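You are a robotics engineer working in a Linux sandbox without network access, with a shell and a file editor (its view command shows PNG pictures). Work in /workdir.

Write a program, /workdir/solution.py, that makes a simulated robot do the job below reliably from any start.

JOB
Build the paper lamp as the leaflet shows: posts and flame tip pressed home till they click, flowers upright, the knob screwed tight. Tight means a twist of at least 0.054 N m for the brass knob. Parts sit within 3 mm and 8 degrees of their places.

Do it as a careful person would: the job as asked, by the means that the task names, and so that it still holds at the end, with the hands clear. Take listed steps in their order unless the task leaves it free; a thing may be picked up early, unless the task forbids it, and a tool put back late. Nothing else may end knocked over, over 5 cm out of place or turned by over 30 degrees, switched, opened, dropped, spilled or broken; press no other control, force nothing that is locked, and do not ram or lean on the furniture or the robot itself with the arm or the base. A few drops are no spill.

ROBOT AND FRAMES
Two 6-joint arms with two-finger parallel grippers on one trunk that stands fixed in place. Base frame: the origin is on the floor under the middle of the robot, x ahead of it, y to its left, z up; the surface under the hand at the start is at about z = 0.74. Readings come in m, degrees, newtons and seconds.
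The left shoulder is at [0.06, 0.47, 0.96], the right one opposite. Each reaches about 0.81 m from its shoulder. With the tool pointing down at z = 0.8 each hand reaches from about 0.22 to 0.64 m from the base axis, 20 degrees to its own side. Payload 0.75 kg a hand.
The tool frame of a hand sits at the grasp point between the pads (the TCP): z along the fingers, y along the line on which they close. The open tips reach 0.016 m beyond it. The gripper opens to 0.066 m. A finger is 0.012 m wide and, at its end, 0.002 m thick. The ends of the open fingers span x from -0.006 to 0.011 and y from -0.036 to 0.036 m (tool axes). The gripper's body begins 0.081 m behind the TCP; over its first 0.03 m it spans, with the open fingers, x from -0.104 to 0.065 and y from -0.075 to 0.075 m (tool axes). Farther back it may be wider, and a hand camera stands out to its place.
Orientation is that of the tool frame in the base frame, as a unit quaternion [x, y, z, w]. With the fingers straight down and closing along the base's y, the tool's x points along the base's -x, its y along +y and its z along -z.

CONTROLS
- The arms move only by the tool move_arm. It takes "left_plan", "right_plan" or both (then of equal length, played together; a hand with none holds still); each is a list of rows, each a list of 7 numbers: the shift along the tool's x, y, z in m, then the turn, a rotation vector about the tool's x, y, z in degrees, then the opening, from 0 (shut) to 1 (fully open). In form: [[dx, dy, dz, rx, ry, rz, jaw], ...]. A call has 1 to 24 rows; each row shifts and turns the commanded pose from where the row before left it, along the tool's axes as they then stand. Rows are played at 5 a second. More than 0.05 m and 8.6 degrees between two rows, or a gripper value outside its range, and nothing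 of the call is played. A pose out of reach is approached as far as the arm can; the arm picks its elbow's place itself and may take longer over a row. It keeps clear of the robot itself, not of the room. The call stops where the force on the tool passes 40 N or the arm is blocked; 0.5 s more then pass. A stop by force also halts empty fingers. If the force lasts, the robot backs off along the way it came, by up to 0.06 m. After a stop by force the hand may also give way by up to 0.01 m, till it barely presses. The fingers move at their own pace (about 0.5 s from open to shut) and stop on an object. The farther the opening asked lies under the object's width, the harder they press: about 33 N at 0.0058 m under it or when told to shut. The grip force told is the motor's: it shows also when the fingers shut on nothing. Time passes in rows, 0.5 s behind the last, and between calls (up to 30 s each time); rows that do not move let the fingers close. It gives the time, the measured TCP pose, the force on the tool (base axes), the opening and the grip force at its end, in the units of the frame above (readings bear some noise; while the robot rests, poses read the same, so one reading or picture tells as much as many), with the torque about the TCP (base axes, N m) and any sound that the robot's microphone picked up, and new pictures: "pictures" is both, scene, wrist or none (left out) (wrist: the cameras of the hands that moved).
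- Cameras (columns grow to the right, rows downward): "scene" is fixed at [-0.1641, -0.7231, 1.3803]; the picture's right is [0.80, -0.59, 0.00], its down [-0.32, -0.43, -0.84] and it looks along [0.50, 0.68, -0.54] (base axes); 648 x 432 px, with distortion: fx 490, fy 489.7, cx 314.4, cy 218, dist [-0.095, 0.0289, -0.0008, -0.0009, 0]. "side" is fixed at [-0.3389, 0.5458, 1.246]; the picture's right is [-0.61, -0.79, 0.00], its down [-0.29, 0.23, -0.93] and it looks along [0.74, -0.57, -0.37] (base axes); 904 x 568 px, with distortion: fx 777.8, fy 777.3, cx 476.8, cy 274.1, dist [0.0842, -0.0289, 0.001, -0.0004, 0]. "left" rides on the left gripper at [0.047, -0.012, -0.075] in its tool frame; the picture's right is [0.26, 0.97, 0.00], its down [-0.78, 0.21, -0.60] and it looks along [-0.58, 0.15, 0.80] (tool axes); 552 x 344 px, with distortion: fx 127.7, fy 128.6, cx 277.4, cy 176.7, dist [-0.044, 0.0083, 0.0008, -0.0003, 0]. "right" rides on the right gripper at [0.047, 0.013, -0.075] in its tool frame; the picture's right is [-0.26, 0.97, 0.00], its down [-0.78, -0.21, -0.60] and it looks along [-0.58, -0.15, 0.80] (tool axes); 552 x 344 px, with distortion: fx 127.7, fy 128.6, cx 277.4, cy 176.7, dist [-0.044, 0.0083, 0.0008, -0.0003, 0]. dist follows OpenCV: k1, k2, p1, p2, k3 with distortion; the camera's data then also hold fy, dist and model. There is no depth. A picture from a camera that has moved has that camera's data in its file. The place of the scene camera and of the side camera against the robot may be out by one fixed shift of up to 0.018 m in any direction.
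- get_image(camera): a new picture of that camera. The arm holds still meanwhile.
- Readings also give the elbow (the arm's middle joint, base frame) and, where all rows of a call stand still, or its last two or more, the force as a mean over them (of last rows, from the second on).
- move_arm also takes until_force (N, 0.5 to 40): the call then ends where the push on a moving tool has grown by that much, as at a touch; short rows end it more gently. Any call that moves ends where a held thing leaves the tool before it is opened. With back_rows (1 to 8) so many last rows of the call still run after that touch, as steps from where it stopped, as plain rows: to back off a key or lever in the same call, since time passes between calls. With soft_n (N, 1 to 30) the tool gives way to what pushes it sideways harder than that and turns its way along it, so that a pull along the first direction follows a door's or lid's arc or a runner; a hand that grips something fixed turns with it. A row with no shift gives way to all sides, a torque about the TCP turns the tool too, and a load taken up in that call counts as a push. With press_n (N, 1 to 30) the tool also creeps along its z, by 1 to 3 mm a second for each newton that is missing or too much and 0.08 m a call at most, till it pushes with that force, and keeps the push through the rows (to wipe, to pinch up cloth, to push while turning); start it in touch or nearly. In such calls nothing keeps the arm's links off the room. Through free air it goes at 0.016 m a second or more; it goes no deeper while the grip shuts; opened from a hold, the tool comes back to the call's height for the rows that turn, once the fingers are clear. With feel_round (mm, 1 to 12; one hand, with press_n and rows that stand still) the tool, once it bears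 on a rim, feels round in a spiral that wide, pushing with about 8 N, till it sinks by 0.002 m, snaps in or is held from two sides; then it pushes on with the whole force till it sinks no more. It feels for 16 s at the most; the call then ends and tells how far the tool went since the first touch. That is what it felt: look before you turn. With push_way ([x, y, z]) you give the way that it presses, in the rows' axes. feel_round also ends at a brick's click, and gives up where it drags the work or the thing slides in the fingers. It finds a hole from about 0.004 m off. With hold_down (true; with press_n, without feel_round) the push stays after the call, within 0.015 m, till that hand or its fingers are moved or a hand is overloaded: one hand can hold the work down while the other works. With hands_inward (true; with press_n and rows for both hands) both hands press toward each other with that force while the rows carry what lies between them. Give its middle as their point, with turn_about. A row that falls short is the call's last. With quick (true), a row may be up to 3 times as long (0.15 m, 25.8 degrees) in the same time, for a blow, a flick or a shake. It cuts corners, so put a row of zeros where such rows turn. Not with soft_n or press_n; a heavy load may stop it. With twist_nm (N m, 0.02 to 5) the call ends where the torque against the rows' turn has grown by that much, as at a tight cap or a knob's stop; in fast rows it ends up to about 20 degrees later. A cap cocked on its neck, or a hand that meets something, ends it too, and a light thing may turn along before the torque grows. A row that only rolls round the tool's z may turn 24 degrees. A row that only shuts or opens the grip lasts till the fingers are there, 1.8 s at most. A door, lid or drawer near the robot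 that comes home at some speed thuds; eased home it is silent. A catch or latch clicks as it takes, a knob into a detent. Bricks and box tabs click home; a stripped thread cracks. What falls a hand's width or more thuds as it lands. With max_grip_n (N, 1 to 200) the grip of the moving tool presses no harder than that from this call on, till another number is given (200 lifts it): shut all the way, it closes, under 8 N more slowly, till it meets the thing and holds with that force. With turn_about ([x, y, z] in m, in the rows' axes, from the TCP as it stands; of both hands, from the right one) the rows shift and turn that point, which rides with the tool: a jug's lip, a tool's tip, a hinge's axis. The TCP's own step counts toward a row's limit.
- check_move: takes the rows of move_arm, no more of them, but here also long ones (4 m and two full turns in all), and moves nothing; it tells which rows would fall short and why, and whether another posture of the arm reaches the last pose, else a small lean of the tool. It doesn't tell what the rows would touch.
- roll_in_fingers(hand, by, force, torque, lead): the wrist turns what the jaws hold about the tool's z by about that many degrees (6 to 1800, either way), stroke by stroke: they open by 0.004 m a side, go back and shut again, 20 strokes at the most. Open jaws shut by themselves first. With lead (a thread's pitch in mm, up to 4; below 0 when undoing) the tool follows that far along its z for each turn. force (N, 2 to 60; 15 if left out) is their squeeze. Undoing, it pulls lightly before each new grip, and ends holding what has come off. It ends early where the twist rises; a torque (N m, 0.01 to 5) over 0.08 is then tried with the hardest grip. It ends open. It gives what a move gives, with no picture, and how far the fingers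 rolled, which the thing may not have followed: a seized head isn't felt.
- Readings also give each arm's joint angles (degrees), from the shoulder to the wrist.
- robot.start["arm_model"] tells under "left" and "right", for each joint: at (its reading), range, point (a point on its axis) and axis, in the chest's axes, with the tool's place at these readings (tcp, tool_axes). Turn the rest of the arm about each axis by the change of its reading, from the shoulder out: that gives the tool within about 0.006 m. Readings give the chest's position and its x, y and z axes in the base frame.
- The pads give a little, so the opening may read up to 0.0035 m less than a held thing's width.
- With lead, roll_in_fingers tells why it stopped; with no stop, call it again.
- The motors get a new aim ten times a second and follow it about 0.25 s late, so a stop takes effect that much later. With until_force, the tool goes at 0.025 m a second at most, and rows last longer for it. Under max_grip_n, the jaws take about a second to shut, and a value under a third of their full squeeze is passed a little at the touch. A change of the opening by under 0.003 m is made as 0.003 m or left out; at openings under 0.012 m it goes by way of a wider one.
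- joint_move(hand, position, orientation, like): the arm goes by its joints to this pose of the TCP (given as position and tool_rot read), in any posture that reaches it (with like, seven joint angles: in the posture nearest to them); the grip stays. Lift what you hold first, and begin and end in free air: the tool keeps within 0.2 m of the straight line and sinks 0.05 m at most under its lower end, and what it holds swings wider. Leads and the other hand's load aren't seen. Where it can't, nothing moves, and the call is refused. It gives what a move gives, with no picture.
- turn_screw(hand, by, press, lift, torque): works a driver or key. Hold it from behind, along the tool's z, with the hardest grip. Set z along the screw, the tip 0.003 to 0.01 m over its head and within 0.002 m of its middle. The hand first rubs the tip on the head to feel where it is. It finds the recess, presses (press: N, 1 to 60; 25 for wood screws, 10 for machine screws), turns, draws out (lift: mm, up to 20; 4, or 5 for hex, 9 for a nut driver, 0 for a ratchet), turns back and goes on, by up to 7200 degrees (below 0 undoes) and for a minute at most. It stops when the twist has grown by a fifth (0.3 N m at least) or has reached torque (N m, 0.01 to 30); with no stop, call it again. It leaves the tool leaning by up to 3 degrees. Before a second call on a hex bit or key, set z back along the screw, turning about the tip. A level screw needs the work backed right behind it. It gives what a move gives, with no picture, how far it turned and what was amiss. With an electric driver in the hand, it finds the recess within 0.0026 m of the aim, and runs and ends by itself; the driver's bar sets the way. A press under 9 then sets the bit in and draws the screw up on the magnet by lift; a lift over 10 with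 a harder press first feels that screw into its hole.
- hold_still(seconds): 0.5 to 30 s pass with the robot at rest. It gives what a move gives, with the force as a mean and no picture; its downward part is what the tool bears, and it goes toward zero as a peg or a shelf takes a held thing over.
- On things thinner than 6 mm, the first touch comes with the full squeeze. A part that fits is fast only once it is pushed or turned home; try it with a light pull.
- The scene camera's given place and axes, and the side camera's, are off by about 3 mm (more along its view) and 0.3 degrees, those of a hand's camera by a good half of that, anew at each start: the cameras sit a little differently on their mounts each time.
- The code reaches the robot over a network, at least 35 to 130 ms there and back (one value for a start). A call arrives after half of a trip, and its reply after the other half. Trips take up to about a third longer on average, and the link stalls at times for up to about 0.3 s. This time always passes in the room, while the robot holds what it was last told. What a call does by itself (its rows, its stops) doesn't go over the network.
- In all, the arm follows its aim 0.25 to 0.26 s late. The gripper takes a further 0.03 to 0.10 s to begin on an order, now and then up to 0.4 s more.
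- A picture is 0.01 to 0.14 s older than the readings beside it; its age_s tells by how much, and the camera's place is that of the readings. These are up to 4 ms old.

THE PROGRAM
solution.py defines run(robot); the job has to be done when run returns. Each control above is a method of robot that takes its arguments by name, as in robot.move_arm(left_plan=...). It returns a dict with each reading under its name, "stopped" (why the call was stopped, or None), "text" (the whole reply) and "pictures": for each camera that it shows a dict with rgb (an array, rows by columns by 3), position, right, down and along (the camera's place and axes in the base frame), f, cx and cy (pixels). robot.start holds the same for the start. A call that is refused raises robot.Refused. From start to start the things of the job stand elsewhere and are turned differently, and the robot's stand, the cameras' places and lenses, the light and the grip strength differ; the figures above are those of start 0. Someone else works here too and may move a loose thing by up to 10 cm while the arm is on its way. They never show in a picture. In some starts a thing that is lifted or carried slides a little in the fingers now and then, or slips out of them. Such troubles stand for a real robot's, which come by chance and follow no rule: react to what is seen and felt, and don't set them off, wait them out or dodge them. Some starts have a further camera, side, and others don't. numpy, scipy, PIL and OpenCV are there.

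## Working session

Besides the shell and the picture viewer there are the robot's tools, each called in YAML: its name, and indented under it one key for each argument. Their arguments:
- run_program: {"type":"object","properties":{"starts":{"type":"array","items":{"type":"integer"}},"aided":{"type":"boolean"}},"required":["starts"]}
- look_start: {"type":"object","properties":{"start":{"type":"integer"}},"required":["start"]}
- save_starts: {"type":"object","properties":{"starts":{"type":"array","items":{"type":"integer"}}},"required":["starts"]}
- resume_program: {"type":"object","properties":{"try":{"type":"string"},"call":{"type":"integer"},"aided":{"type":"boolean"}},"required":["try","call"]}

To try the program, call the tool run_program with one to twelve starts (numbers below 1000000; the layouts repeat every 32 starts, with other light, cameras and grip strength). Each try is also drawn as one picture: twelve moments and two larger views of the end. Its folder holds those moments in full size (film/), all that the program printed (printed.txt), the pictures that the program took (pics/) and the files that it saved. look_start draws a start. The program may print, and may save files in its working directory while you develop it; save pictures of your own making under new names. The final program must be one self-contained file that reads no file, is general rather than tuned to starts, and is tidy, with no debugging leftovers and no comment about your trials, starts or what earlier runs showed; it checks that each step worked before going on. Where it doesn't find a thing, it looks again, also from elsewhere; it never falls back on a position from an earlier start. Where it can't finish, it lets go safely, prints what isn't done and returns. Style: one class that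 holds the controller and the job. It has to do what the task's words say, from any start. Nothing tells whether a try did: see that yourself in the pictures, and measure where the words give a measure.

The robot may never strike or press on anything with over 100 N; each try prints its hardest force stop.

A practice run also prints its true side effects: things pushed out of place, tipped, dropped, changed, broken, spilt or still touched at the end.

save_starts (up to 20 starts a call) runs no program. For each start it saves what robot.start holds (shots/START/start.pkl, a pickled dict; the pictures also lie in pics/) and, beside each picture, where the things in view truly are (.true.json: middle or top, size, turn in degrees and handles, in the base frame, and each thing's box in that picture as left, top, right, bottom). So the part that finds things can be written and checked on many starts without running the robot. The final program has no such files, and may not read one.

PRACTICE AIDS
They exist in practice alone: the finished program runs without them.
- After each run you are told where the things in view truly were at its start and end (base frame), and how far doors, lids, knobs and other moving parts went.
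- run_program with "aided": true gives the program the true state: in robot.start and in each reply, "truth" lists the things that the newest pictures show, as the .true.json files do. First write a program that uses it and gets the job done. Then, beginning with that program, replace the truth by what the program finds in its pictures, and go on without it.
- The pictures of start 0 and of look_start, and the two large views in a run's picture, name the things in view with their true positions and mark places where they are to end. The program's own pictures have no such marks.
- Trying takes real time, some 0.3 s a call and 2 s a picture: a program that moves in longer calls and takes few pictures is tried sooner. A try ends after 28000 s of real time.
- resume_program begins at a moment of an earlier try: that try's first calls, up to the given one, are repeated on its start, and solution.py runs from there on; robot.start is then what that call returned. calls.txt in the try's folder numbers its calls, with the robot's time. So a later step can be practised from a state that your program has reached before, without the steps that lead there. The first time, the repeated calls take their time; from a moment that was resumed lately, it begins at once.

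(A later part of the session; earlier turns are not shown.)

```bash
cd /workdir && cat src/55_find.py src/57_holds.py
```

```text
# Finding loose parts: colour tells where to try, edges tell which part it is and how it lies.

def rests(*leans):
    """The turns in which a part can lie, from pairs of a lean in degrees and a count of headings."""
    return [turn(Z * 2 * np.pi * k / count) @ turn(Y * rad(lean)) for lean, count in leans for k in range(count)]


LOOKS = {"candle": Record(tint="pale", rests=rests((0, 1), (90, 8)) + [turn(-Y * rad(18))]),
         "flame": Record(tint="yellow", rests=rests((0, 1), (90, 12))),
         "knob": Record(tint="yellow", rests=rests((0, 1), (180, 1), (70, 8))),
         "lid": Record(tint="dark", rests=rests((0, 48))[:12]),
         "base": Record(tint="dark", rests=rests((0, 48))[:12]),
         "pane": Record(tint="wood", rests=[turn(Z * rad(a)) @ turn(X * np.pi / 2) for a in range(0, 180, 10)]),
         "post": Record(tint="dark", rests=rests((90, 36)))}


def tint(view, points, kind):
    """How far, from 0 to 1, the picture at these points has a part's colour, and how far glare lets that be told."""
    colour = sample(view.soft, project(view, points))
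    r, g, b = np.log(colour / view.grey).T
    red, yellow = r - g, g - b
    trust = np.where((colour.min(1) > 225) & (kind != "pale"), 0.1, 1.0)
    return np.clip({"yellow": (yellow - 1.3 * red - 0.1) / 0.15,
                    "wood": (yellow - 0.05) / 0.15,
                    "dark": np.minimum((red - yellow) / 0.05, (red - 0.06) / 0.06),
                    "pale": (b + 0.2 - 3 * np.maximum(red - 0.1, 0) - 2 * np.maximum(yellow - 0.18, 0)
                             + 3 * np.clip(yellow - 0.02, 0, 0.08)) / 0.7}[kind], 0, 1), trust


def resting(shape, rotation, place):
    """The pose of a shape that lies on the mat or the desk with its middle over a place."""
    ground = MAT_Z if (np.abs(place - MAT_MIDDLE) < MAT_HALF).all() else DESK_Z
    middle = rotation @ shape.middle
    return pose([*(place - middle[:2]), ground - (shape.skin @ rotation[2]).min()], rotation)


def middle_of(thing):
    return apply(thing.pose, thing.shape.middle)


def kind_of(thing):
    return thing.name.split()[0]


def others_in(view, thing):
    return [other for other in view.blockers if other.name != thing.name]


def contrast(views, thing):
    """By how much a thing's outline, where it is thought to be, holds more of its colour than the rim round it."""
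    size, local, sums = norm(thing.shape.high - thing.shape.low) / 2 + 0.003, inverse(thing.pose), np.zeros((2, 2))
    disc = np.stack(np.meshgrid(*[np.linspace(-size, size, 30)] * 2), -1).reshape(-1, 2)
    for view in views:
        eye = view.pose[:3, 3]
        points = middle_of(thing) + disc @ np.linalg.svd([middle_of(thing) - eye])[2][1:]
        points = points[unblocked(view, points, others_in(view, thing))]
        inner, outer = (hidden(thing.shape, apply(local, eye), apply(local, 2 * points - eye), grow) for grow in (0, 0.004))
        colour, trust = tint(view, points, LOOKS[kind_of(thing)].tint)
        sums += [[colour[part] @ trust[part], trust[part].sum()] for part in (inner, outer & ~inner)]
    return (sums[:, 0] / (sums[:, 1] + 3)) @ [1, -1]


def fit_part(views, thing, shift, lean):
    """An edge fit of a single part that may be off by this much (m, degrees), with its contrast."""
    spin = lean if kind_of(thing) in ("base", "lid", "post", "pane") else 0
    fit = fit_edges(views, [thing], leeway(shift, lean, spin, thing.pose[:3, :3]), middle_of(thing))
    fit.contrast = contrast(views, copy_at(thing, fit.pose))
    return fit


def sightings(views, thing, count=4):
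    """Fits of a part at the places where the views show most of its colour, best first."""
    looks, shape, step = LOOKS[kind_of(thing)], thing.shape, 0.003
    cells = np.stack(np.meshgrid(np.arange(-0.21, 0.095, step), np.arange(-0.53, 0.47, step), indexing="ij"), -1)
    level = MAT_Z + 0.55 * (shape.high - shape.low).min()
    points, total, known = np.c_[cells.reshape(-1, 2), np.full(cells.size // 2, level)], 0.0, 1e-9
    for view in views:
        way = view.pose[:3, 3] - points
        colour, trust = tint(view, points, looks.tint)
        weight = trust * unblocked(view, points, others_in(view, thing)) * way[:, 2] ** 4 / norm(way, axis=1) ** 6
        total, known = total + weight * colour, known + weight
    plan, known = ((each.reshape(cells.shape[:2])).astype(np.float32) for each in (total / known, known > 0.3))
    reach = np.arange(-33, 34) * step
    patch = np.stack(np.meshgrid(reach, reach, [0.0], indexing="ij"), -1).reshape(-1, 3)
    answers = []
    for rotation in looks.rests:
        local = inverse(resting(shape, rotation, np.zeros(2)))
        inner = hidden(shape, apply(local, Z * 9), apply(local, patch + Z * DESK_Z)).reshape(67, 67).astype(np.float32)
        outer = cv2.dilate(inner, cv2.getStructuringElement(cv2.MORPH_ELLIPSE, (7, 7))) - inner
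        inside, around = (cv2.filter2D(plan * known, -1, mask, borderType=0)
                          / (cv2.filter2D(known, -1, mask, borderType=0) + 0.15 * mask.sum()) for mask in (inner, outer))
        answers.append((inside - around) * (cv2.filter2D(known, -1, inner, borderType=0) > 0.5 * inner.sum()))
    answers, fits, first = np.array(answers), [], np.max(answers)
    for _ in range(count):
        best = answers.max()
        if best < (0.4 * first if fits else 0.06):
            break
        place = cells[np.unravel_index(answers.max(0).argmax(), plan.shape)]
        near = norm(cells - place, axis=-1) < 0.008
        nearest = sorted(views, key=lambda view: norm(view.pose[:3, 3] - [*place, level]) + (
            not unblocked(view, np.array([[*place, level]]), others_in(view, thing))[0]))[:3]
        for k in np.argsort(-answers[:, near].max(1))[:8]:
            if answers[k, near].max() > 0.75 * best:
                guess = resting(shape, looks.rests[k], cells[near][answers[k, near].argmax()])
                fit = fit_part(nearest, copy_at(thing, guess), 0.0035, 9 if shape.high[2] > 0.02 else 3)
                fits.append(fit)
        answers[:, norm(cells - place, axis=-1) < 0.02] = 0
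    return sorted(fits, key=lambda fit: -fit.quality * fit.contrast)


# How each part is handled. A hold is a tool pose in the part's frame, listed with how much it is disliked.

def hold(point, tilt, depth):
    """The fingers lean by tilt degrees toward the part's x and reach past the point by depth."""
    return tool_pose(point, 0, tilt) @ pose([-0.004, 0, depth - 0.016])


def spins(count):
    return [pose((0, 0, 0), turn(Z * 2 * np.pi * k / count)) for k in range(count)]


HANDLING = {
    "candle": Record(width=0.038, play=0.009, spins=spins(18), lift=0.03,
                     rim=0.0065, inside=0.0035, lean=4, lead=0.0012,
                     holds=[(abs(t - 35) / 30, hold((0, 0, 0.027), t, 0.009)) for t in (0, 15, 30, 45, 60)]),
    "flame": Record(width=0.017, play=0.006, spins=spins(18), lift=0.03,
                    rim=0.0085, inside=0.0073, lean=0, lead=0.0,
                    holds=[(abs(t - 52) / 20, hold((0, 0, 0.012), t, 0.0045)) for t in (30, 45, 55, 65, 75, 88)]),
    "post": Record(width=0.016, play=0.006, spins=spins(4), lift=0.03,
                   rim=SOCKET_DEPTH, inside=SOCKET_DEPTH - 0.003, lean=6, lead=0.0017,
                   holds=[(abs(t - 55) / 20, hold((0, 0, 0.07), t, 0.005)) for t in (45, 55, 65, 75, 90)]),
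    "pane": Record(width=0.004, play=0.007, spins=spins(2), lift=0.04, rim=0.132, aim=0.0008,
                   holds=[(abs(t - 22) / 15, hold((-t / 2000, 0, 0.124), t, 0.005)) for t in (10, 22, 33, 45, 60)]),
    "lid": Record(width=0.016, play=0.005, spins=spins(4), lift=0.03, rim=0.01, aim=0.0012,
                  holds=[(abs(t - 15) / 20, hold((-0.024, 0, 0.0065), t, 0.003)) for t in (0, 15, 30, 45)]),
    "knob": Record(width=0.028, play=0.007, spins=spins(18), lift=0.03, rim=0.01, aim=0.001,
                   holds=[(t / 30, hold((0, 0, 0.016), t, 0.007)) for t in (0, 20, 35, 50, 65)])}
PRESSING = {
    "post": Record(width=0.008, play=0.009, spins=spins(4),
                   holds=[(t / 30, hold((0, 0, POST_TOP + 0.0015 + t / 13000), t, 0)) for t in (0, 15, 30, 45, 60, 75)]),
    "flame": Record(width=0.016, play=0.006, spins=spins(18),
                    holds=[(t / 30, hold((0, 0, 0.02), t, 0.003)) for t in (0, 15, 30, 45, 60, 75)])}
```

```bash
cd /workdir && cat src/60_arm.py src/70_see.py
```

```text
class Stuck(Exception):
    """A step cannot be done from here."""


class Unreachable(Stuck):
    """The robot would not play a move; nothing of it was sent."""


class LampBuilder:
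    """The controller of both arms and the job. All poses are in the board's frame."""

    def __init__(self, robot):
        self.robot, self.reply, self.random = robot, robot.start, np.random.default_rng(0)
        self.left, self.right = self.arms = [self.make_arm(side) for side in ("left", "right")]
        self.take_readings(robot.start)
        for arm in self.arms:
            self.lose_command(arm)
        self.board, self.things, self.lamp, self.survey = make_thing("board", BOARD, np.eye(4)), [], [], []

    def other(self, arm):
        return self.left if arm is self.right else self.right

    # Calibration: from the motors' readings to the true poses of the camera and the fingers.

    def make_arm(self, side):
        start = self.robot.start
        read = pose(start[side + "_position"], Rotation.from_quat(start[side + "_tool_rot"]).as_matrix())
        mount = inverse(read) @ make_view(start["pictures"][side]).pose
        spread = np.r_[rad([1.5, 1, 1, 3, 2, 1]), [0.003] * 3, rad([0.5] * 3), 0.03, 0.03, 0.005]
        return Record(side=side, mount=mount, eye=mount.copy(), errors=np.zeros(15), covariance=np.diag(spread ** 2),
                      anchor=None, grey=np.full(3, 128.0), masks={}, jaw=1.0, held=None, grip=None)

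    @staticmethod
    def model_camera(arm, q):
        tool = chain(arm.side, q + arm.errors[:6])[0]
        return shifted(tool @ pose(arm.errors[6:9], turn(arm.errors[9:12])) @ arm.mount, arm.errors[12:])

    def model_slope(self, arm, q):
        """How the camera moves with each error: joint offsets, the tool's offset, the robot's place."""
        tool, camera = chain(arm.side, q + arm.errors[:6])[0], self.model_camera(arm, q)
        axes, lever = tool[:3, :3], camera[:3, 3] - arm.errors[12:] - tool[:3, 3]
        slope = np.zeros((6, 15))
        slope[:, :6] = jacobian(arm.side, q + arm.errors[:6], tool[:3, 3] + lever)
        slope[:3, 6:9], slope[:3, 9:12], slope[3:, 9:12] = axes, np.cross(axes.T, lever).T, axes
        slope[:3, 12:] = np.eye(3)
        return slope

    def camera_at(self, arm, q):
        """The model's camera pose, corrected by the last sighting as far as that was near."""
        camera = self.model_camera(arm, q)
        if arm.anchor is None:
            return camera
        return twisted(camera, arm.anchor[1] * np.exp(-(norm(q - arm.anchor[0]) / 0.5) ** 2))

    def tool(self, arm, q=None):
        return self.camera_at(arm, arm.q if q is None else q) @ inverse(arm.eye)

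    def solve(self, arm, tool):
        """The joint readings at which the fingers truly have this pose, or None."""
        ideal = tool @ arm.eye @ inverse(pose(arm.errors[6:9], turn(arm.errors[9:12])) @ arm.mount)
        ideal = shifted(ideal, -arm.errors[12:])
        for _ in range(2):
            q = joints_for(arm.side, ideal)
            if q is None:
                return None
            q = q - arm.errors[:6]
            if not ((q > JOINT_LOW) & (q < JOINT_HIGH)).all():
                return None
            if arm.anchor is None or norm(q - arm.anchor[0]) > 1:
                break
            ideal = twisted(ideal, twist_between(self.tool(arm, q), tool))
        return q

    def learn(self, arm, fit):
        """Adds a true camera pose to the arm's calibration."""
        q, noise = arm.q.copy(), np.linalg.inv(fit.information + np.eye(6))
        slope, miss = self.model_slope(arm, q), twist_between(self.model_camera(arm, q), fit.pose)
        gain = arm.covariance @ slope.T @ np.linalg.inv(slope @ arm.covariance @ slope.T + MODEL_SCATTER + noise)
        arm.errors = arm.errors + gain @ miss
        arm.covariance = arm.covariance - gain @ slope @ arm.covariance + np.eye(15) * 4e-9
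        miss = twist_between(self.model_camera(arm, q), fit.pose)
        arm.anchor = (q, MODEL_SCATTER @ np.linalg.solve(MODEL_SCATTER + noise, miss))

    def take_readings(self, reply):
        self.reply = reply
        for arm in self.arms:
            read = pose(reply[arm.side + "_position"], Rotation.from_quat(reply[arm.side + "_tool_rot"]).as_matrix())
            arm.q = joints_near(arm.side, rad(np.delete(reply[arm.side + "_joint angles"], 2)), read, (1e4, 1e3))
            arm.width, arm.squeeze = reply[arm.side + "_width"], reply[arm.side + "_finger_force"]
            self.carry_along(arm)

    def carry_along(self, arm):
        if arm.held is not None:
            arm.held.pose = self.tool(arm) @ arm.grip

    # Motion: joint paths with the friction's dead band added, sent as rows.

    @staticmethod
    def lose_command(arm):
        """The robot has set the commanded pose itself: it lies somewhere near the readings."""
        arm.aim = arm.q + dead_band(arm.side, arm.q)[0]
        slope = jacobian(arm.side, arm.q, SHOULDER[arm.side])
        arm.doubt = slope @ slope.T * rad(1.0) ** 2 + np.eye(6) * 1e-5

    @staticmethod
    def track_command(arm, way, moved):
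        """Corrects the commanded pose as it is kept here, from where a free move came to rest."""
        middle, half = dead_band(arm.side, arm.q)
        miss = arm.q + middle + way * moved * half - arm.aim
        slope = np.linalg.pinv(jacobian(arm.side, arm.q, SHOULDER[arm.side]))
        at_tool = np.linalg.pinv(jacobian(arm.side, arm.q))
        noise = at_tool @ MODEL_SCATTER @ at_tool.T + np.diag(np.where(moved, rad(0.06), 3 * half) ** 2)
        arm.doubt = arm.doubt + np.diag([3e-8] * 3 + [1e-7] * 3)
        if miss @ np.linalg.solve(slope @ arm.doubt @ slope.T + noise, miss) > 40:
            arm.doubt = arm.doubt + np.diag([4e-6] * 3 + [2e-5] * 3)
        gain = arm.doubt @ slope.T @ np.linalg.inv(slope @ arm.doubt @ slope.T + noise)
        arm.aim, arm.doubt = arm.aim + slope @ gain @ miss, arm.doubt - gain @ slope @ arm.doubt

    def send(self, arm, aims, opening=None, **options):
        """Plays commanded joint angles, at least a row for each."""
        arm.jaw = arm.jaw if opening is None else float(np.clip(opening / FULL_OPENING, 0, 1))
        rows, last, path = [], chain(arm.side, arm.aim)[0], []
        for begin, end in zip([arm.aim, *aims], aims):
            rates = np.array([jacobian(arm.side, q) @ (end - begin) for q in np.linspace(begin, end, 4)])
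            count = int(max(norm(rates[:, :3], axis=1).max() / 0.044, deg(norm(rates[:, 3:], axis=1).max()) / 7.6)) + 1
            for q in np.linspace(begin, end, count + 1)[1:]:
                here = chain(arm.side, q)[0]
                step, last = twist_between(np.eye(4), inverse(last) @ here), here
                rows.append([*map(float, step[:3]), *map(float, deg(step[3:])), arm.jaw])
                path.append(q)
        for first in range(0, len(rows), 24):
            plan = {arm.side + "_plan": rows[first:first + 24]}
            if len(rows) > 5 and "fall short" in self.robot.check_move(**plan)["text"]:
                raise Unreachable("the %s arm would fall short" % arm.side)
            self.take_readings(self.robot.move_arm(**plan, **options))
            arm.aim = path[first:first + 24][-1]
            if self.reply["stopped"] or "out of reach" in self.reply["text"]:
                self.lose_command(arm)
                raise Stuck("the %s arm stopped: %s" % (arm.side, self.reply["stopped"] or "out of reach"))

    def follow(self, arm, path, opening=None, push=None, free=True, **options):
        """Moves through joint readings, leading each joint by its friction; push adds a force (N) at the TCP."""
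        aims, last, way, travel = [], arm.q, np.zeros(6), np.zeros(6)
        for q in path:
            moving = np.abs(q - last) > rad(0.05)
            travel = np.where(moving, np.where(np.sign(q - last) == way, travel, 0) + np.abs(q - last), travel)
            way, last = np.where(moving, np.sign(q - last), way), np.where(moving, q, last)
            middle, half = dead_band(arm.side, q)
            aims.append(q + middle + way * half)
            if push is not None:
                torque = jacobian(arm.side, q)[:3].T @ push
                aims[-1] += torque / STIFFNESS + (way == 0) * np.clip(torque / STIFFNESS, -half, half)
        self.send(arm, aims, opening, **options)
        if free and push is None:
            self.track_command(arm, way, travel > rad(0.3))

    def creep(self, arm, tools, free=True):
        """Follows near tool poses closely: each joint first backs up, so that its friction lies on a known side."""
        path = self.through(arm, tools)
        way, (middle, half) = np.where(path[-1] < path[0], -1, 1), dead_band(arm.side, path[0])
        self.send(arm, [path[0] + middle - way * (half + rad(0.25))] * 3 + [q + middle + way * half for q in path])
        if free:
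            self.track_command(arm, way, np.full(6, True))

    def through(self, arm, tools):
        path = [self.solve(arm, tool) for tool in tools]
        if any(q is None for q in path):
            raise Stuck("a pose is out of reach")
        return path

    def line(self, arm, goal, step=0.02):
        """Joint readings along the straight line to a tool pose."""
        start = self.tool(arm)
        twist = twist_between(start, goal)
        count = int(max(norm(twist[:3]), norm(twist[3:]) * 0.2) / step) + 1
        return self.through(arm, [twisted(start, twist * k / count) for k in range(1, count + 1)])

    def glide(self, arm, goal, step=0.02, **options):
        self.follow(arm, self.line(arm, goal, step), **options)

    def settle(self, arm, goal, tolerance=0.001, tries=4, point=(0, 0, 0)):
        """Moves until the readings put a point of the tool frame within the tolerance of its goal."""
        for _ in range(tries):
            if norm(apply(self.tool(arm), point) - apply(goal, point)) < tolerance:
                return
            self.glide(arm, goal)

    def set_opening(self, arm, opening, **options):
        self.send(arm, [arm.aim], opening, **options)

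    # Keeping clear of things.

    def spheres(self, arm, q, opening):
        tool, origins = self.tool(arm, q), chain(arm.side, q + arm.errors[:6])[2] + arm.errors[12:]
        local = hand_spheres(round(opening, 3))
        if arm.held is not None:
            points = arm.held.shape.skin
            local = np.vstack([local, np.c_[apply(arm.grip, points), np.zeros(len(points))]])
        forearm = np.c_[np.linspace(origins[2], origins[3], 7), np.full(7, 0.04)]
        return np.vstack([np.c_[apply(tool, local[:, :3]), local[:, 3]], forearm])

    def clearance(self, arm, path, opening=None, ignore=(), alone=False):
        """For each joint reading of a path, the gap between the arm with its load and all else."""
        opening = max(arm.width, arm.jaw * FULL_OPENING) if opening is None else opening
        balls = np.array([self.spheres(arm, q, opening) for q in path])
        own = balls[..., :3] - arm.errors[12:]
        upper = np.array([chain(arm.side, q)[2][2] for q in path])[:, None] - SHOULDER[arm.side]
        along = np.clip(((own - SHOULDER[arm.side]) * upper).sum(-1) / UPPER_ARM ** 2, 0, 1)
        gaps = norm(own - SHOULDER[arm.side] - along[..., None] * upper, axis=-1) - 0.06
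        gaps[:, -7:] = 1
        gaps = np.minimum.reduce([gaps, distance(ROOM, balls[..., :3]), distance(TRUNK, own),
                                  distance(PEDESTAL, own - SHOULDER[arm.side])])
        for thing in (self.board, *self.things):
            if thing.pose is not None and not any(thing is skipped for skipped in (arm.held, *ignore)):
                gaps = np.minimum(gaps, distance(thing.shape, apply(inverse(thing.pose), balls[..., :3])))
        if not alone:
            other = self.other(arm)
            theirs = self.spheres(other, other.q, other.width)
            apart = cdist(balls[..., :3].reshape(-1, 3), theirs[:, :3]) - theirs[:, 3]
            gaps = np.minimum(gaps, apart.min(1).reshape(gaps.shape))
        return (gaps - balls[..., 3]).min(1)

    @staticmethod
    def comfort(q):
        """How far, in degrees, a posture is from a straight elbow, a straight wrist and the joints' ends."""
        return deg(min(q[2] - rad(25), q[4] - rad(12), rad(158) - q[2], *(JOINT_HIGH - q), *(q - JOINT_LOW)[[0, 1, 3, 5]]))

    def travel(self, arm, goal, margin=0.02):
        """Goes to joint readings by the shortest found way that keeps clear of things."""
        ends = np.array([self.tool(arm, q)[:3, 3] for q in (arm.q, goal)])
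        end_gaps = self.clearance(arm, [arm.q, goal])

        def passable(begin, end):
            path = np.linspace(begin, end, int(np.abs(end - begin) @ [0.6, 0.6, 0.5, 0.2, 0.25, 0.15] / 0.025) + 2)
            away = cdist([self.tool(arm, q)[:3, 3] for q in path], ends)
            need = np.minimum(margin, (np.minimum(0.7 * end_gaps, end_gaps - 0.002) + 0.15 * away).min(1))
            return all((self.clearance(arm, path[k::3]) > need[k::3]).all() for k in range(min(3, len(path))))

        def routes():
            """Ways through postures that are tried out from both ends, mostly backward and upward."""
            if passable(arm.q, goal):
                yield [arm.q, goal]
            trees = [[[arm.q]], [[goal]]]
            for attempt in range(400):
                mine, theirs = trees[attempt % 2], trees[1 - attempt % 2]
                route = mine[self.random.integers(len(mine)) if self.random.random() < attempt / 60 else 0]
                back, up = self.random.uniform(0.2, 1, 2) * [0.06, 0.15] * min(1.3, 0.4 + attempt / 15)
                via = self.solve(arm, shifted(self.tool(arm, route[-1]) @ pose(-Z * back), Z * up))
                if via is None or self.comfort(via) < 3 or (attempt > 10 and self.random.random() < 0.5):
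                    via = route[-1] + (theirs[0][0] - route[-1]) * self.random.uniform(0, attempt / 400, 6)
                    via += self.random.normal(size=6) * min(attempt, 40) * 0.005 - np.array([0, 3, 1.5, 0, 0, 0]) * up
                if self.comfort(via) > 3 and passable(route[-1], via):
                    mine.append([*route, via])
                    for rest in sorted(theirs, key=lambda each: norm(each[-1] - via))[:3]:
                        if passable(via, rest[-1]):
                            yield (mine[-1] + rest[::-1])[::1 - 2 * (attempt % 2)]

        for stops in itertools.islice(routes(), 12):
            ease = goal + (stops[-2] - goal) * min(0.5, rad(2) / max(np.abs(stops[-2] - goal).max(), 1e-9))
            with contextlib.suppress(Unreachable):
                return self.follow(arm, [*stops[1:-1], ease, goal])
        raise Stuck("there is no free way for the %s arm" % arm.side)

    def park(self, arm):
        q = joints_for(arm.side, tool_pose([0.24, -0.42 * MIRROR[arm.side], 1.06]))
        if np.abs(q - arm.q).max() > rad(5):
            self.travel(arm, q)

    # Looking.

    def snap(self, arm):
        """A picture of the hand's camera, with the pose that the calibration gives it."""
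        view = make_view(self.robot.get_image(camera=arm.side)["pictures"][arm.side])
        arm.q = joints_near(arm.side, arm.q, view.pose @ inverse(arm.mount), (1e4, 1e4))
        opening, other = round(arm.width, 3), self.other(arm)
        if opening not in arm.masks:
            arm.masks[opening] = past_fingers(view, arm.eye, opening)
        view.free, view.pose, view.grey, view.opening = arm.masks[opening], self.camera_at(arm, arm.q), arm.grey, arm.width
        view.blockers = [self.board, make_thing("hand", hand_shape(other.width), self.tool(other), 0.002)]
        return view

    def look(self, arm):
        """A picture whose pose is put right on the mat's grid, which also calibrates the arm."""
        view = self.snap(arm)
        marks, slope = grid_marks(view), self.model_slope(arm, arm.q)
        if arm.anchor is None:
            fit = self.search_grid(arm, view, marks, 11)
        else:
            weight = np.linalg.inv(slope @ arm.covariance @ slope.T + 2 * MODEL_SCATTER)
            fit = fit_grid(marks, view.pose, (view.pose, weight))
            if fit.share < 0.6:
                fit = max(fit, self.search_grid(arm, view, marks, 3), key=lambda each: each.hits)
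        view.sure = fit.hits > 150 and fit.share > 0.55
        if view.sure:
            self.learn(arm, fit)
            view.pose = self.camera_at(arm, arm.q)
            cells = np.floor((fit.points[:, :2] - MAT_MIDDLE) / GRID)
            cells, counts = np.unique(cells, axis=0, return_counts=True)
            middles = (cells[counts > 3] + 0.5) * GRID + MAT_MIDDLE
            if len(middles) > 15:
                middles = project(view, np.c_[middles, np.full(len(middles), MAT_Z)])
                view.grey = arm.grey = np.median(sample(view.soft, middles), axis=0)
        self.carry_along(arm)
        view.blockers += [copy_at(thing, thing.pose) for thing in self.things if thing.pose is not None]
        return view

    def search_grid(self, arm, view, marks, span):
        """Finds the grid from far off; at first sight the board's outline tells which cell is which."""
        fits = [fit_grid(marks, guess) for guess in grid_guesses(marks, view.pose, self.tool(arm)[:3, 3], span)]
        fit = max(fits, key=lambda each: each.hits, default=Record(hits=0, share=0.0))
        if arm.anchor is None and fit.hits:
            cells = GRID * np.array([(i, j, 0) for i in range(-3, 4) for j in range(-3, 4)])
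            likeness = board_likeness(Record(**{**vars(view), "pose": fit.pose}), cells)
            fit = fit_grid(marks, shifted(fit.pose, cells[likeness.argmax()]))
        return fit

    def viewpoint(self, arm, point, span, shun=(), margin=0.025):
        """Joint readings from which the hand's camera sees a point from this far, unlike the cameras to shun."""
        sight, found = unit(np.array([-0.26, -0.06 * MIRROR[arm.side], 1.0])), []
        for azimuth, tilt in itertools.product(range(-120, 121, 20), range(-20, 61, 15)):
            axes = tool_pose(point, azimuth, tilt)
            q = self.solve(arm, shifted(axes, -axes[:3, :3] @ (arm.eye[:3, 3] + span * sight)))
            if q is not None and self.comfort(q) > 3:
                way = axes[:3, :3] @ sight
                alike = sum(max(0.0, 1 - norm(way - unit(point - view.pose[:3, 3])) / 0.6) for view in shun)
                found.append((2 * way[2] + 2 * alike + 0.15 * norm(q - arm.q) - 0.01 * min(self.comfort(q), 25), q))
        for _, q in sorted(found, key=lambda each: each[0]):
            eye = self.camera_at(arm, q)[:3, 3]
            tall = [thing for thing in self.things if thing.pose is not None and thing is not arm.held
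                    and distance(thing.shape, apply(inverse(thing.pose), point)) > 0.004]
            if self.clearance(arm, [q])[0] > margin and not any(
                    hidden(t.shape, apply(inverse(t.pose), eye), apply(inverse(t.pose), [point]), 0.003)[0] for t in tall):
                return q
        return None

    def inspect(self, arm, point, span, shun=()):
        """A view of a point from about this far, or None where the arm cannot get one."""
        for farther in (1.0, 1.25, 1.6):
            q = self.viewpoint(arm, np.asarray(point, float), span * farther, shun)
            if q is not None:
                self.travel(arm, q)
                return self.look(arm)
        return None

    def find_board(self):
        """Places the board roughly, from the first pictures of all cameras."""
        shifts = np.array([(-x, -y, 0) for x in np.arange(0.3, 0.7, 0.02) for y in np.arange(-0.3, 0.3, 0.02)])
        likeness = 0.0
        for name, picture in self.robot.start["pictures"].items():
            view = make_view(picture)
            if name in MIRROR:
                view.free = past_fingers(view, getattr(self, name).eye, FULL_OPENING)
            likeness = likeness + board_likeness(view, shifts)
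        for arm in self.arms:
            arm.errors[12:] = shifts[likeness.argmax()]

    def calibrate(self, arm, points):
        """Looks over the arm's side of the board; the views also show where the camera sits on the hand."""
        views = []
        for point in points:
            view = self.inspect(arm, [*point, MAT_Z], 0.23 if views else 0.27, views[-1:])
            views += [view] if view and view.sure else []
        if len(views) < 2:
            raise Stuck("the %s hand's camera does not find the craft board" % arm.side)
        own = [Record(**{**vars(view), "pose": arm.eye, "free": np.ones_like(view.free), "blockers": []})
               for view in views]
        fit = fit_edges(own, [make_thing("fingers", finger_edges(arm.width), np.eye(4))], leeway(0.002, 0, 0))
        if fit.quality > 0.5:
            arm.eye, arm.masks = inverse(fit.pose) @ arm.eye, {}
        return views
```

```bash
cd /workdir && cat src/80_handle.py src/85_job.py
```

```text
    # Finding parts.

    def nearest_arm(self, point):
        return min(self.arms, key=lambda arm: self.span(arm, point))

    @staticmethod
    def span(arm, point):
        return norm((point - SHOULDER[arm.side] - arm.errors[12:])[:2])

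    def close_views(self, point, count=2, span=0.13):
        arm, views = self.nearest_arm(point), []
        self.make_room(arm)
        for _ in range(count):
            view = self.inspect(arm, point, span, views)
            views += [view] if view else []
        return views

    def make_room(self, arm):
        if self.other(arm).held is None:
            self.park(self.other(arm))

    def confirm(self, thing):
        """Looks closely where a part is thought to lie; True, and its pose made exact, where it is there."""
        size = norm(thing.shape.high - thing.shape.low)
        views = self.close_views(middle_of(thing), 2, 0.11 + 0.4 * size)
        if not views:
            return False
        fit = fit_part(views, thing, 0.003, 8 if size < 0.1 else 2)
        if fit.quality * fit.contrast < 0.3 or fit.quality < 0.6:
            near = [each for each in sightings(views, thing, 2)
                    if norm(apply(each.pose, thing.shape.middle) - middle_of(thing)) < 0.05]
            fit = max([fit, *near], key=lambda each: each.quality * each.contrast)
        note("confirm", thing.name, fit.quality, fit.contrast, 1e3 * (fit.pose[:3, 3] - thing.pose[:3, 3]))
        if fit.quality < 0.52 or fit.contrast < 0.2:
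            return False
        thing.pose = fit.pose
        return True

    # Planning how to take and place.

    def stance(self, arm, thing, way, place, grasp, rise):
        """The easiest way for an arm to have this hold on a part at a place, with room to come, go and rise."""
        found = []
        for spin in way.spins:
            tool = place @ spin @ grasp
            path = []
            for each in (shifted(tool, Z * rise), tool, tool @ pose(-Z * 0.04)):
                q = self.solve(arm, each)
                if q is None or self.comfort(q) < 2:
                    break
                path.append(q)
            else:
                ease = min(self.comfort(q) for q in path)
                found.append(Record(cost=max(0, 22 - ease) ** 2 / 200 + 0.1 * (abs(path[1][5]) + abs(path[1][3])),
                                    arm=arm, spin=spin, grasp=grasp, path=path))
        best = None
        for each in sorted(found, key=lambda each: each.cost):
            if best is None or each.cost < best.cost:
                gap = self.clearance(arm, each.path, way.width + 2 * way.play, [thing], alone=True).min()
                each.cost += max(0, 0.006 - gap) * 150
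                if gap > 0 and (best is None or each.cost < best.cost):
                    best = each
        return best

    def plan(self, thing, source, goal, rise, arms=None):
        """The best stances in which one arm takes a part at the source and has it at the goal, or None."""
        way, found = HANDLING[kind_of(thing)], []
        for arm, (dislike, grasp) in itertools.product(arms or self.arms, way.holds):
            place = self.stance(arm, thing, way, goal, grasp, rise)
            take = place and self.stance(arm, thing, way, source, grasp, way.lift)
            if take:
                found.append(Record(cost=dislike + place.cost + take.cost, arm=arm, take=take, place=place))
        return min(found, key=lambda each: each.cost, default=None)

    # Taking and letting go.

    def take(self, thing, stance):
        """Grips a part, after a last look at it from just above."""
        arm, way = stance.arm, HANDLING[kind_of(thing)]
        self.set_opening(arm, way.width + 2 * way.play)
        self.travel(arm, stance.path[2])
        view = self.look(arm)
        small = norm(thing.shape.high - thing.shape.low) < 0.1
        freedom = leeway((0.003, 0.003, 0.0005), 1.5 if small else 0.4, 7 if small else 2)
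        fit = fit_edges([view], [thing], freedom, middle_of(thing))
        note("take", thing.name, fit.quality, fit.count, 1e3 * (apply(fit.pose, thing.shape.middle) - middle_of(thing)))
        if fit.quality < 0.45:
            raise Stuck("the %s is not where it was" % thing.name)
        thing.pose = fit.pose
        tool = thing.pose @ stance.spin @ stance.grasp
        self.glide(arm, tool @ pose(-Z * 0.015))
        self.glide(arm, tool, 0.008)
        self.settle(arm, tool, 0.0015, 3, (0, 0, 0.012))
        self.set_opening(arm, 0.0)
        note("gripped", arm.width, arm.squeeze, 1e3 * twist_between(tool, self.tool(arm))[:3])
        if not way.width - 0.0045 < arm.width < way.width + 0.003 or arm.width < 0.0004:
            self.let_go(arm, way.width + 2 * way.play)
            raise Stuck("the fingers did not get hold of the %s" % thing.name)
        thing.pose = thing.pose @ stance.spin
        grip = inverse(self.tool(arm)) @ thing.pose
        grip[1, 3] -= apply(grip, apply(stance.grasp, (0.004, 0, 0.012)))[1]
        arm.held, arm.grip, arm.taken = thing, grip, grip
        self.expect_load(arm)

    @staticmethod
    def expect_load(arm):
        slope = jacobian(arm.side, arm.q, SHOULDER[arm.side]) @ (jacobian(arm.side, arm.q)[2] / STIFFNESS)
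        arm.doubt = arm.doubt + np.outer(slope, slope) * 0.5 ** 2

    def rise(self, arm, height):
        self.glide(arm, shifted(self.tool(arm), Z * height), 0.012)

    def relax(self, arm):
        self.follow(arm, [arm.q], free=False)

    def let_go(self, arm, opening):
        """Opens the fingers and draws them back."""
        self.relax(arm)
        arm.held = None
        self.set_opening(arm, opening)
        self.expect_load(arm)
        self.glide(arm, self.tool(arm) @ pose(-Z * 0.04), 0.012)

    def see_grip(self, arm, views):
        """Measures how the held part sits in the fingers: as it was taken, unless it has clearly slid."""
        thing, tool = arm.held, self.tool(arm)
        thing.pose, pads = tool @ arm.taken, apply(tool, (0.004, 0, 0.011))
        slack = len(views)
        near = fit_edges(views, [thing], slack * leeway((0.0004, 0.0003, 0.0004), (0.4, 0.6), 0.4, tool[:3, :3]), pads)
        wide = near if near.quality > 0.75 else fit_edges(
            views, [thing], leeway((0.003, 0.0005, 0.003), (1, 4), 1, tool[:3, :3]), pads)
        slid = wide.quality > max(0.5, near.quality + 0.22)
        fit = wide if slid else near
        note("grip", near.quality, wide.quality, "SLID" * slid, 1e3 * (inverse(thing.pose) @ fit.pose)[:3, 3])
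        arm.taken = inverse(tool) @ fit.pose if slid else arm.taken
        arm.grip = inverse(tool) @ fit.pose if fit.quality > 0.35 else arm.taken
        self.carry_along(arm)
        return fit

    # Putting parts into the lamp.

    def see_lamp(self, views, shift=0.0015):
        """Measures where the lamp stands."""
        base = self.lamp[0]
        self.move_lamp(pose([*base.pose[:2, 3], base.ground], turn(Z * heading(base.pose))))
        fit = fit_edges(views, self.lamp, leeway((shift, shift, 0.0004), 0.15, 500 * shift))
        note("lamp", fit.quality, fit.count, 1e3 * fit.pose[:3, 3], deg(heading(fit.pose)), fit.sigma)
        if fit.quality > 0.35:
            self.move_lamp(fit.pose)
        return fit

    def move_lamp(self, place):
        for thing in self.lamp:
            thing.pose = place @ thing.seat

    def offset(self, arm, seat):
        """How far the held part's origin is from its seat."""
        return arm.held.pose[:3, 3] - (self.lamp[0].pose @ seat)[:3, 3]

    def over(self, arm, seat, height, aside=(0, 0), lean=(0, 0, 0)):
        """The tool pose that has the held part this far over its seat, leaning by a rotation vector."""
        return twisted(self.lamp[0].pose @ seat, np.r_[aside, height, lean]) @ inverse(arm.grip)

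    def sight(self, arm, watched=False):
        """Measures the lamp and the held part, also through the other hand's camera where that watches."""
        views = [self.look(arm)]
        self.see_lamp(views)
        if watched:
            view = self.look(self.other(arm))
            fit = fit_edges([view], self.lamp, leeway(0.001, 0.2, 0.2), arm.held.pose[:3, 3])
            note("watcher", fit.quality, fit.count, 1e3 * fit.amount[:3] * 0.001)
            view.pose = inverse(fit.motion) @ view.pose
            views += [view] if fit.quality > 0.4 else []
        self.see_grip(arm, views)

    def height(self, arm, seat):
        return self.offset(arm, seat)[2]

    def lower(self, arm, seat, top, bottom, aside, lean, free):
        """Lowers the held part over its seat, from one height to another."""
        heights = np.linspace(top, bottom, int((top - bottom) / 0.002) + 2)
        self.creep(arm, [self.over(arm, seat, height, aside, lean) for height in heights], free)
        note("lower", 1e3 * (self.offset(arm, seat) - [*aside, bottom]), self.reply[arm.side + "_contact_force"])

    def enter(self, arm, seat, way):
        """Finds the mouth of the seat: leaning, the part dips its lowest corner in and slides home along it."""
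        outward = (self.lamp[0].pose @ seat)[:3, 3] - SHOULDER[arm.side] - arm.errors[12:]
        corners = [self.lamp[0].pose[:3, :3] @ unit(np.array([*corner, 0])) for corner in CORNERS]
        toward = max(corners, key=lambda corner: corner @ outward)
        lean, clear = np.cross(Z, toward) * rad(way.lean), way.rim + 0.005
        for attempt in range(12):
            aside = self.random.normal(size=2) * min(attempt, 4) * 0.0003 - toward[:2] * way.lead
            self.lower(arm, seat, clear + 0.004, clear, aside, lean, True)
            self.sight(arm)
            self.lower(arm, seat, clear, way.rim - 0.003, aside, lean, False)
            for force in (0, 1, 2, 3):
                if self.height(arm, seat) < way.inside:
                    break
                goal = self.over(arm, seat, way.rim - 0.004, aside + 1.6 * toward[:2] * way.lead, lean)
                self.glide(arm, goal, 0.002, push=force * (toward * way.lead * 400 - Z))
                note("slide", 1e3 * self.offset(arm, seat), self.reply[arm.side + "_contact_force"])
            self.sight(arm)
            if self.height(arm, seat) < way.inside:
                return
            self.rise(arm, 0.008)
        raise Stuck("the %s does not find its seat" % arm.held.name)

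    def pane_over(self, arm, seat, corner, tilt, swing=0.0):
        """The tool pose that has a pane's near lower corner this far from its groove's mouth, the far one tilted up."""
        place = pose(PANE_CORNERS[0] + corner + Z * HANDLING["pane"].rim, turn(Z * rad(swing)) @ turn(-Y * rad(tilt)))
        return self.lamp[0].pose @ seat @ place @ pose(-PANE_CORNERS[0]) @ inverse(arm.grip)

    def pane_corners(self, arm, seat):
        """How far the held pane's lower corners are from the mouths of their grooves."""
        corners = apply(inverse(self.lamp[0].pose @ seat) @ arm.held.pose, PANE_CORNERS)
        return corners - PANE_CORNERS - Z * HANDLING["pane"].rim

    def thread_near_corner(self, arm, seat, watched):
        aim = np.array([0.0006, 0.0, 0.0])
        for attempt in range(8):
            goal = aim + Y * self.random.normal() * 0.0003
            heights = np.linspace(0.013, -0.003, 8)
            self.creep(arm, [self.pane_over(arm, seat, goal + Z * height, 5) for height in heights], False)
            near = self.pane_corners(arm, seat)[0]
            note("near", 1e3 * near, 1e3 * aim)
            if near[2] < -0.0015:
                return True
            aim[:2] -= 0.3 * np.clip(near - goal + aim - [0.0006, 0, 0], -0.002, 0.002)[:2]
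            self.glide(arm, self.pane_over(arm, seat, aim + Z * 0.014, 5), 0.006, free=False)
        return False

    def thread_far_corner(self, arm, seat):
        for attempt in range(8):
            swing = self.random.normal() * min(attempt, 3) * 0.15
            self.glide(arm, self.pane_over(arm, seat, [0.0005, 0, -0.005], 5, swing), 0.003, free=False)
            if self.pane_corners(arm, seat)[0, 2] > -0.0025:
                return False
            self.creep(arm, [self.pane_over(arm, seat, [-0.0005, 0, -0.005], tilt, swing) for tilt in np.linspace(5, 1, 6)], False)
            note("far", 1e3 * self.pane_corners(arm, seat).ravel(), swing)
            if self.pane_corners(arm, seat)[1, 2] < -0.0018:
                return True
        return False

    def press(self, arm, goal, forces, travel):
        """Pushes down toward a tool pose, ever harder; True at a click, False where the hand slides on too far."""
        for force in forces:
            here = self.tool(arm)
            self.follow(arm, self.through(arm, [shifted(goal, Z * (here[2, 3] - goal[2, 3]))]), push=-Z * force)
            note("press", force, 1e3 * (self.tool(arm)[:3, 3] - goal[:3, 3]), self.reply[arm.side + "_contact_force"])
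            if self.heard_click() or self.tool(arm)[2, 3] < goal[2, 3] - travel:
                break
        clicked = self.heard_click()
        self.relax(arm)
        return clicked

    def heard_click(self):
        return any(line.startswith("heard") and ("snap" in line or "click" in line)
                   for line in self.reply["text"].splitlines())

    # The job.

    def add(self, name, shape, place=None):
        self.things.append(make_thing(name, shape, place))
        return self.things[-1]

    def named(self, kind):
        return [thing for thing in self.things if kind_of(thing) == kind]

    def take_stock(self):
        """Calibrates both arms while they look over the board, and finds the parts."""
        self.find_board()
        base = self.add("base", BASE, pose(Z * MAT_Z))
        base.seat, base.ground, self.lamp = np.eye(4), MAT_Z, [base]
        for k in range(4):
            self.add("pane %d" % k, PANE, pose([0.015, 0.135 + 0.048 * k, 0.75]))
            self.add("post %d" % k, POST, pose([-0.125 + 0.048 * k, -0.1122, 0.766], turn(X * np.pi / 2)))
        for arm in (self.right, self.left):
            self.park(self.other(arm))
            self.survey += self.calibrate(arm, SURVEY[arm.side])
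        self.see_lamp(self.survey, 0.003)
        for name, shape in (("lid", LID), ("candle", CANDLE), ("flame", FLAME), ("knob", KNOB)):
            thing = self.add(name, shape)
            for fit in sightings(self.survey, thing)[:1]:
                note("found", name, fit.quality, fit.contrast, 1e3 * apply(fit.pose, shape.middle))
                thing.pose = fit.pose
                for view in self.survey:
                    view.blockers.append(make_thing(name, shape, fit.pose, 0.002))
```

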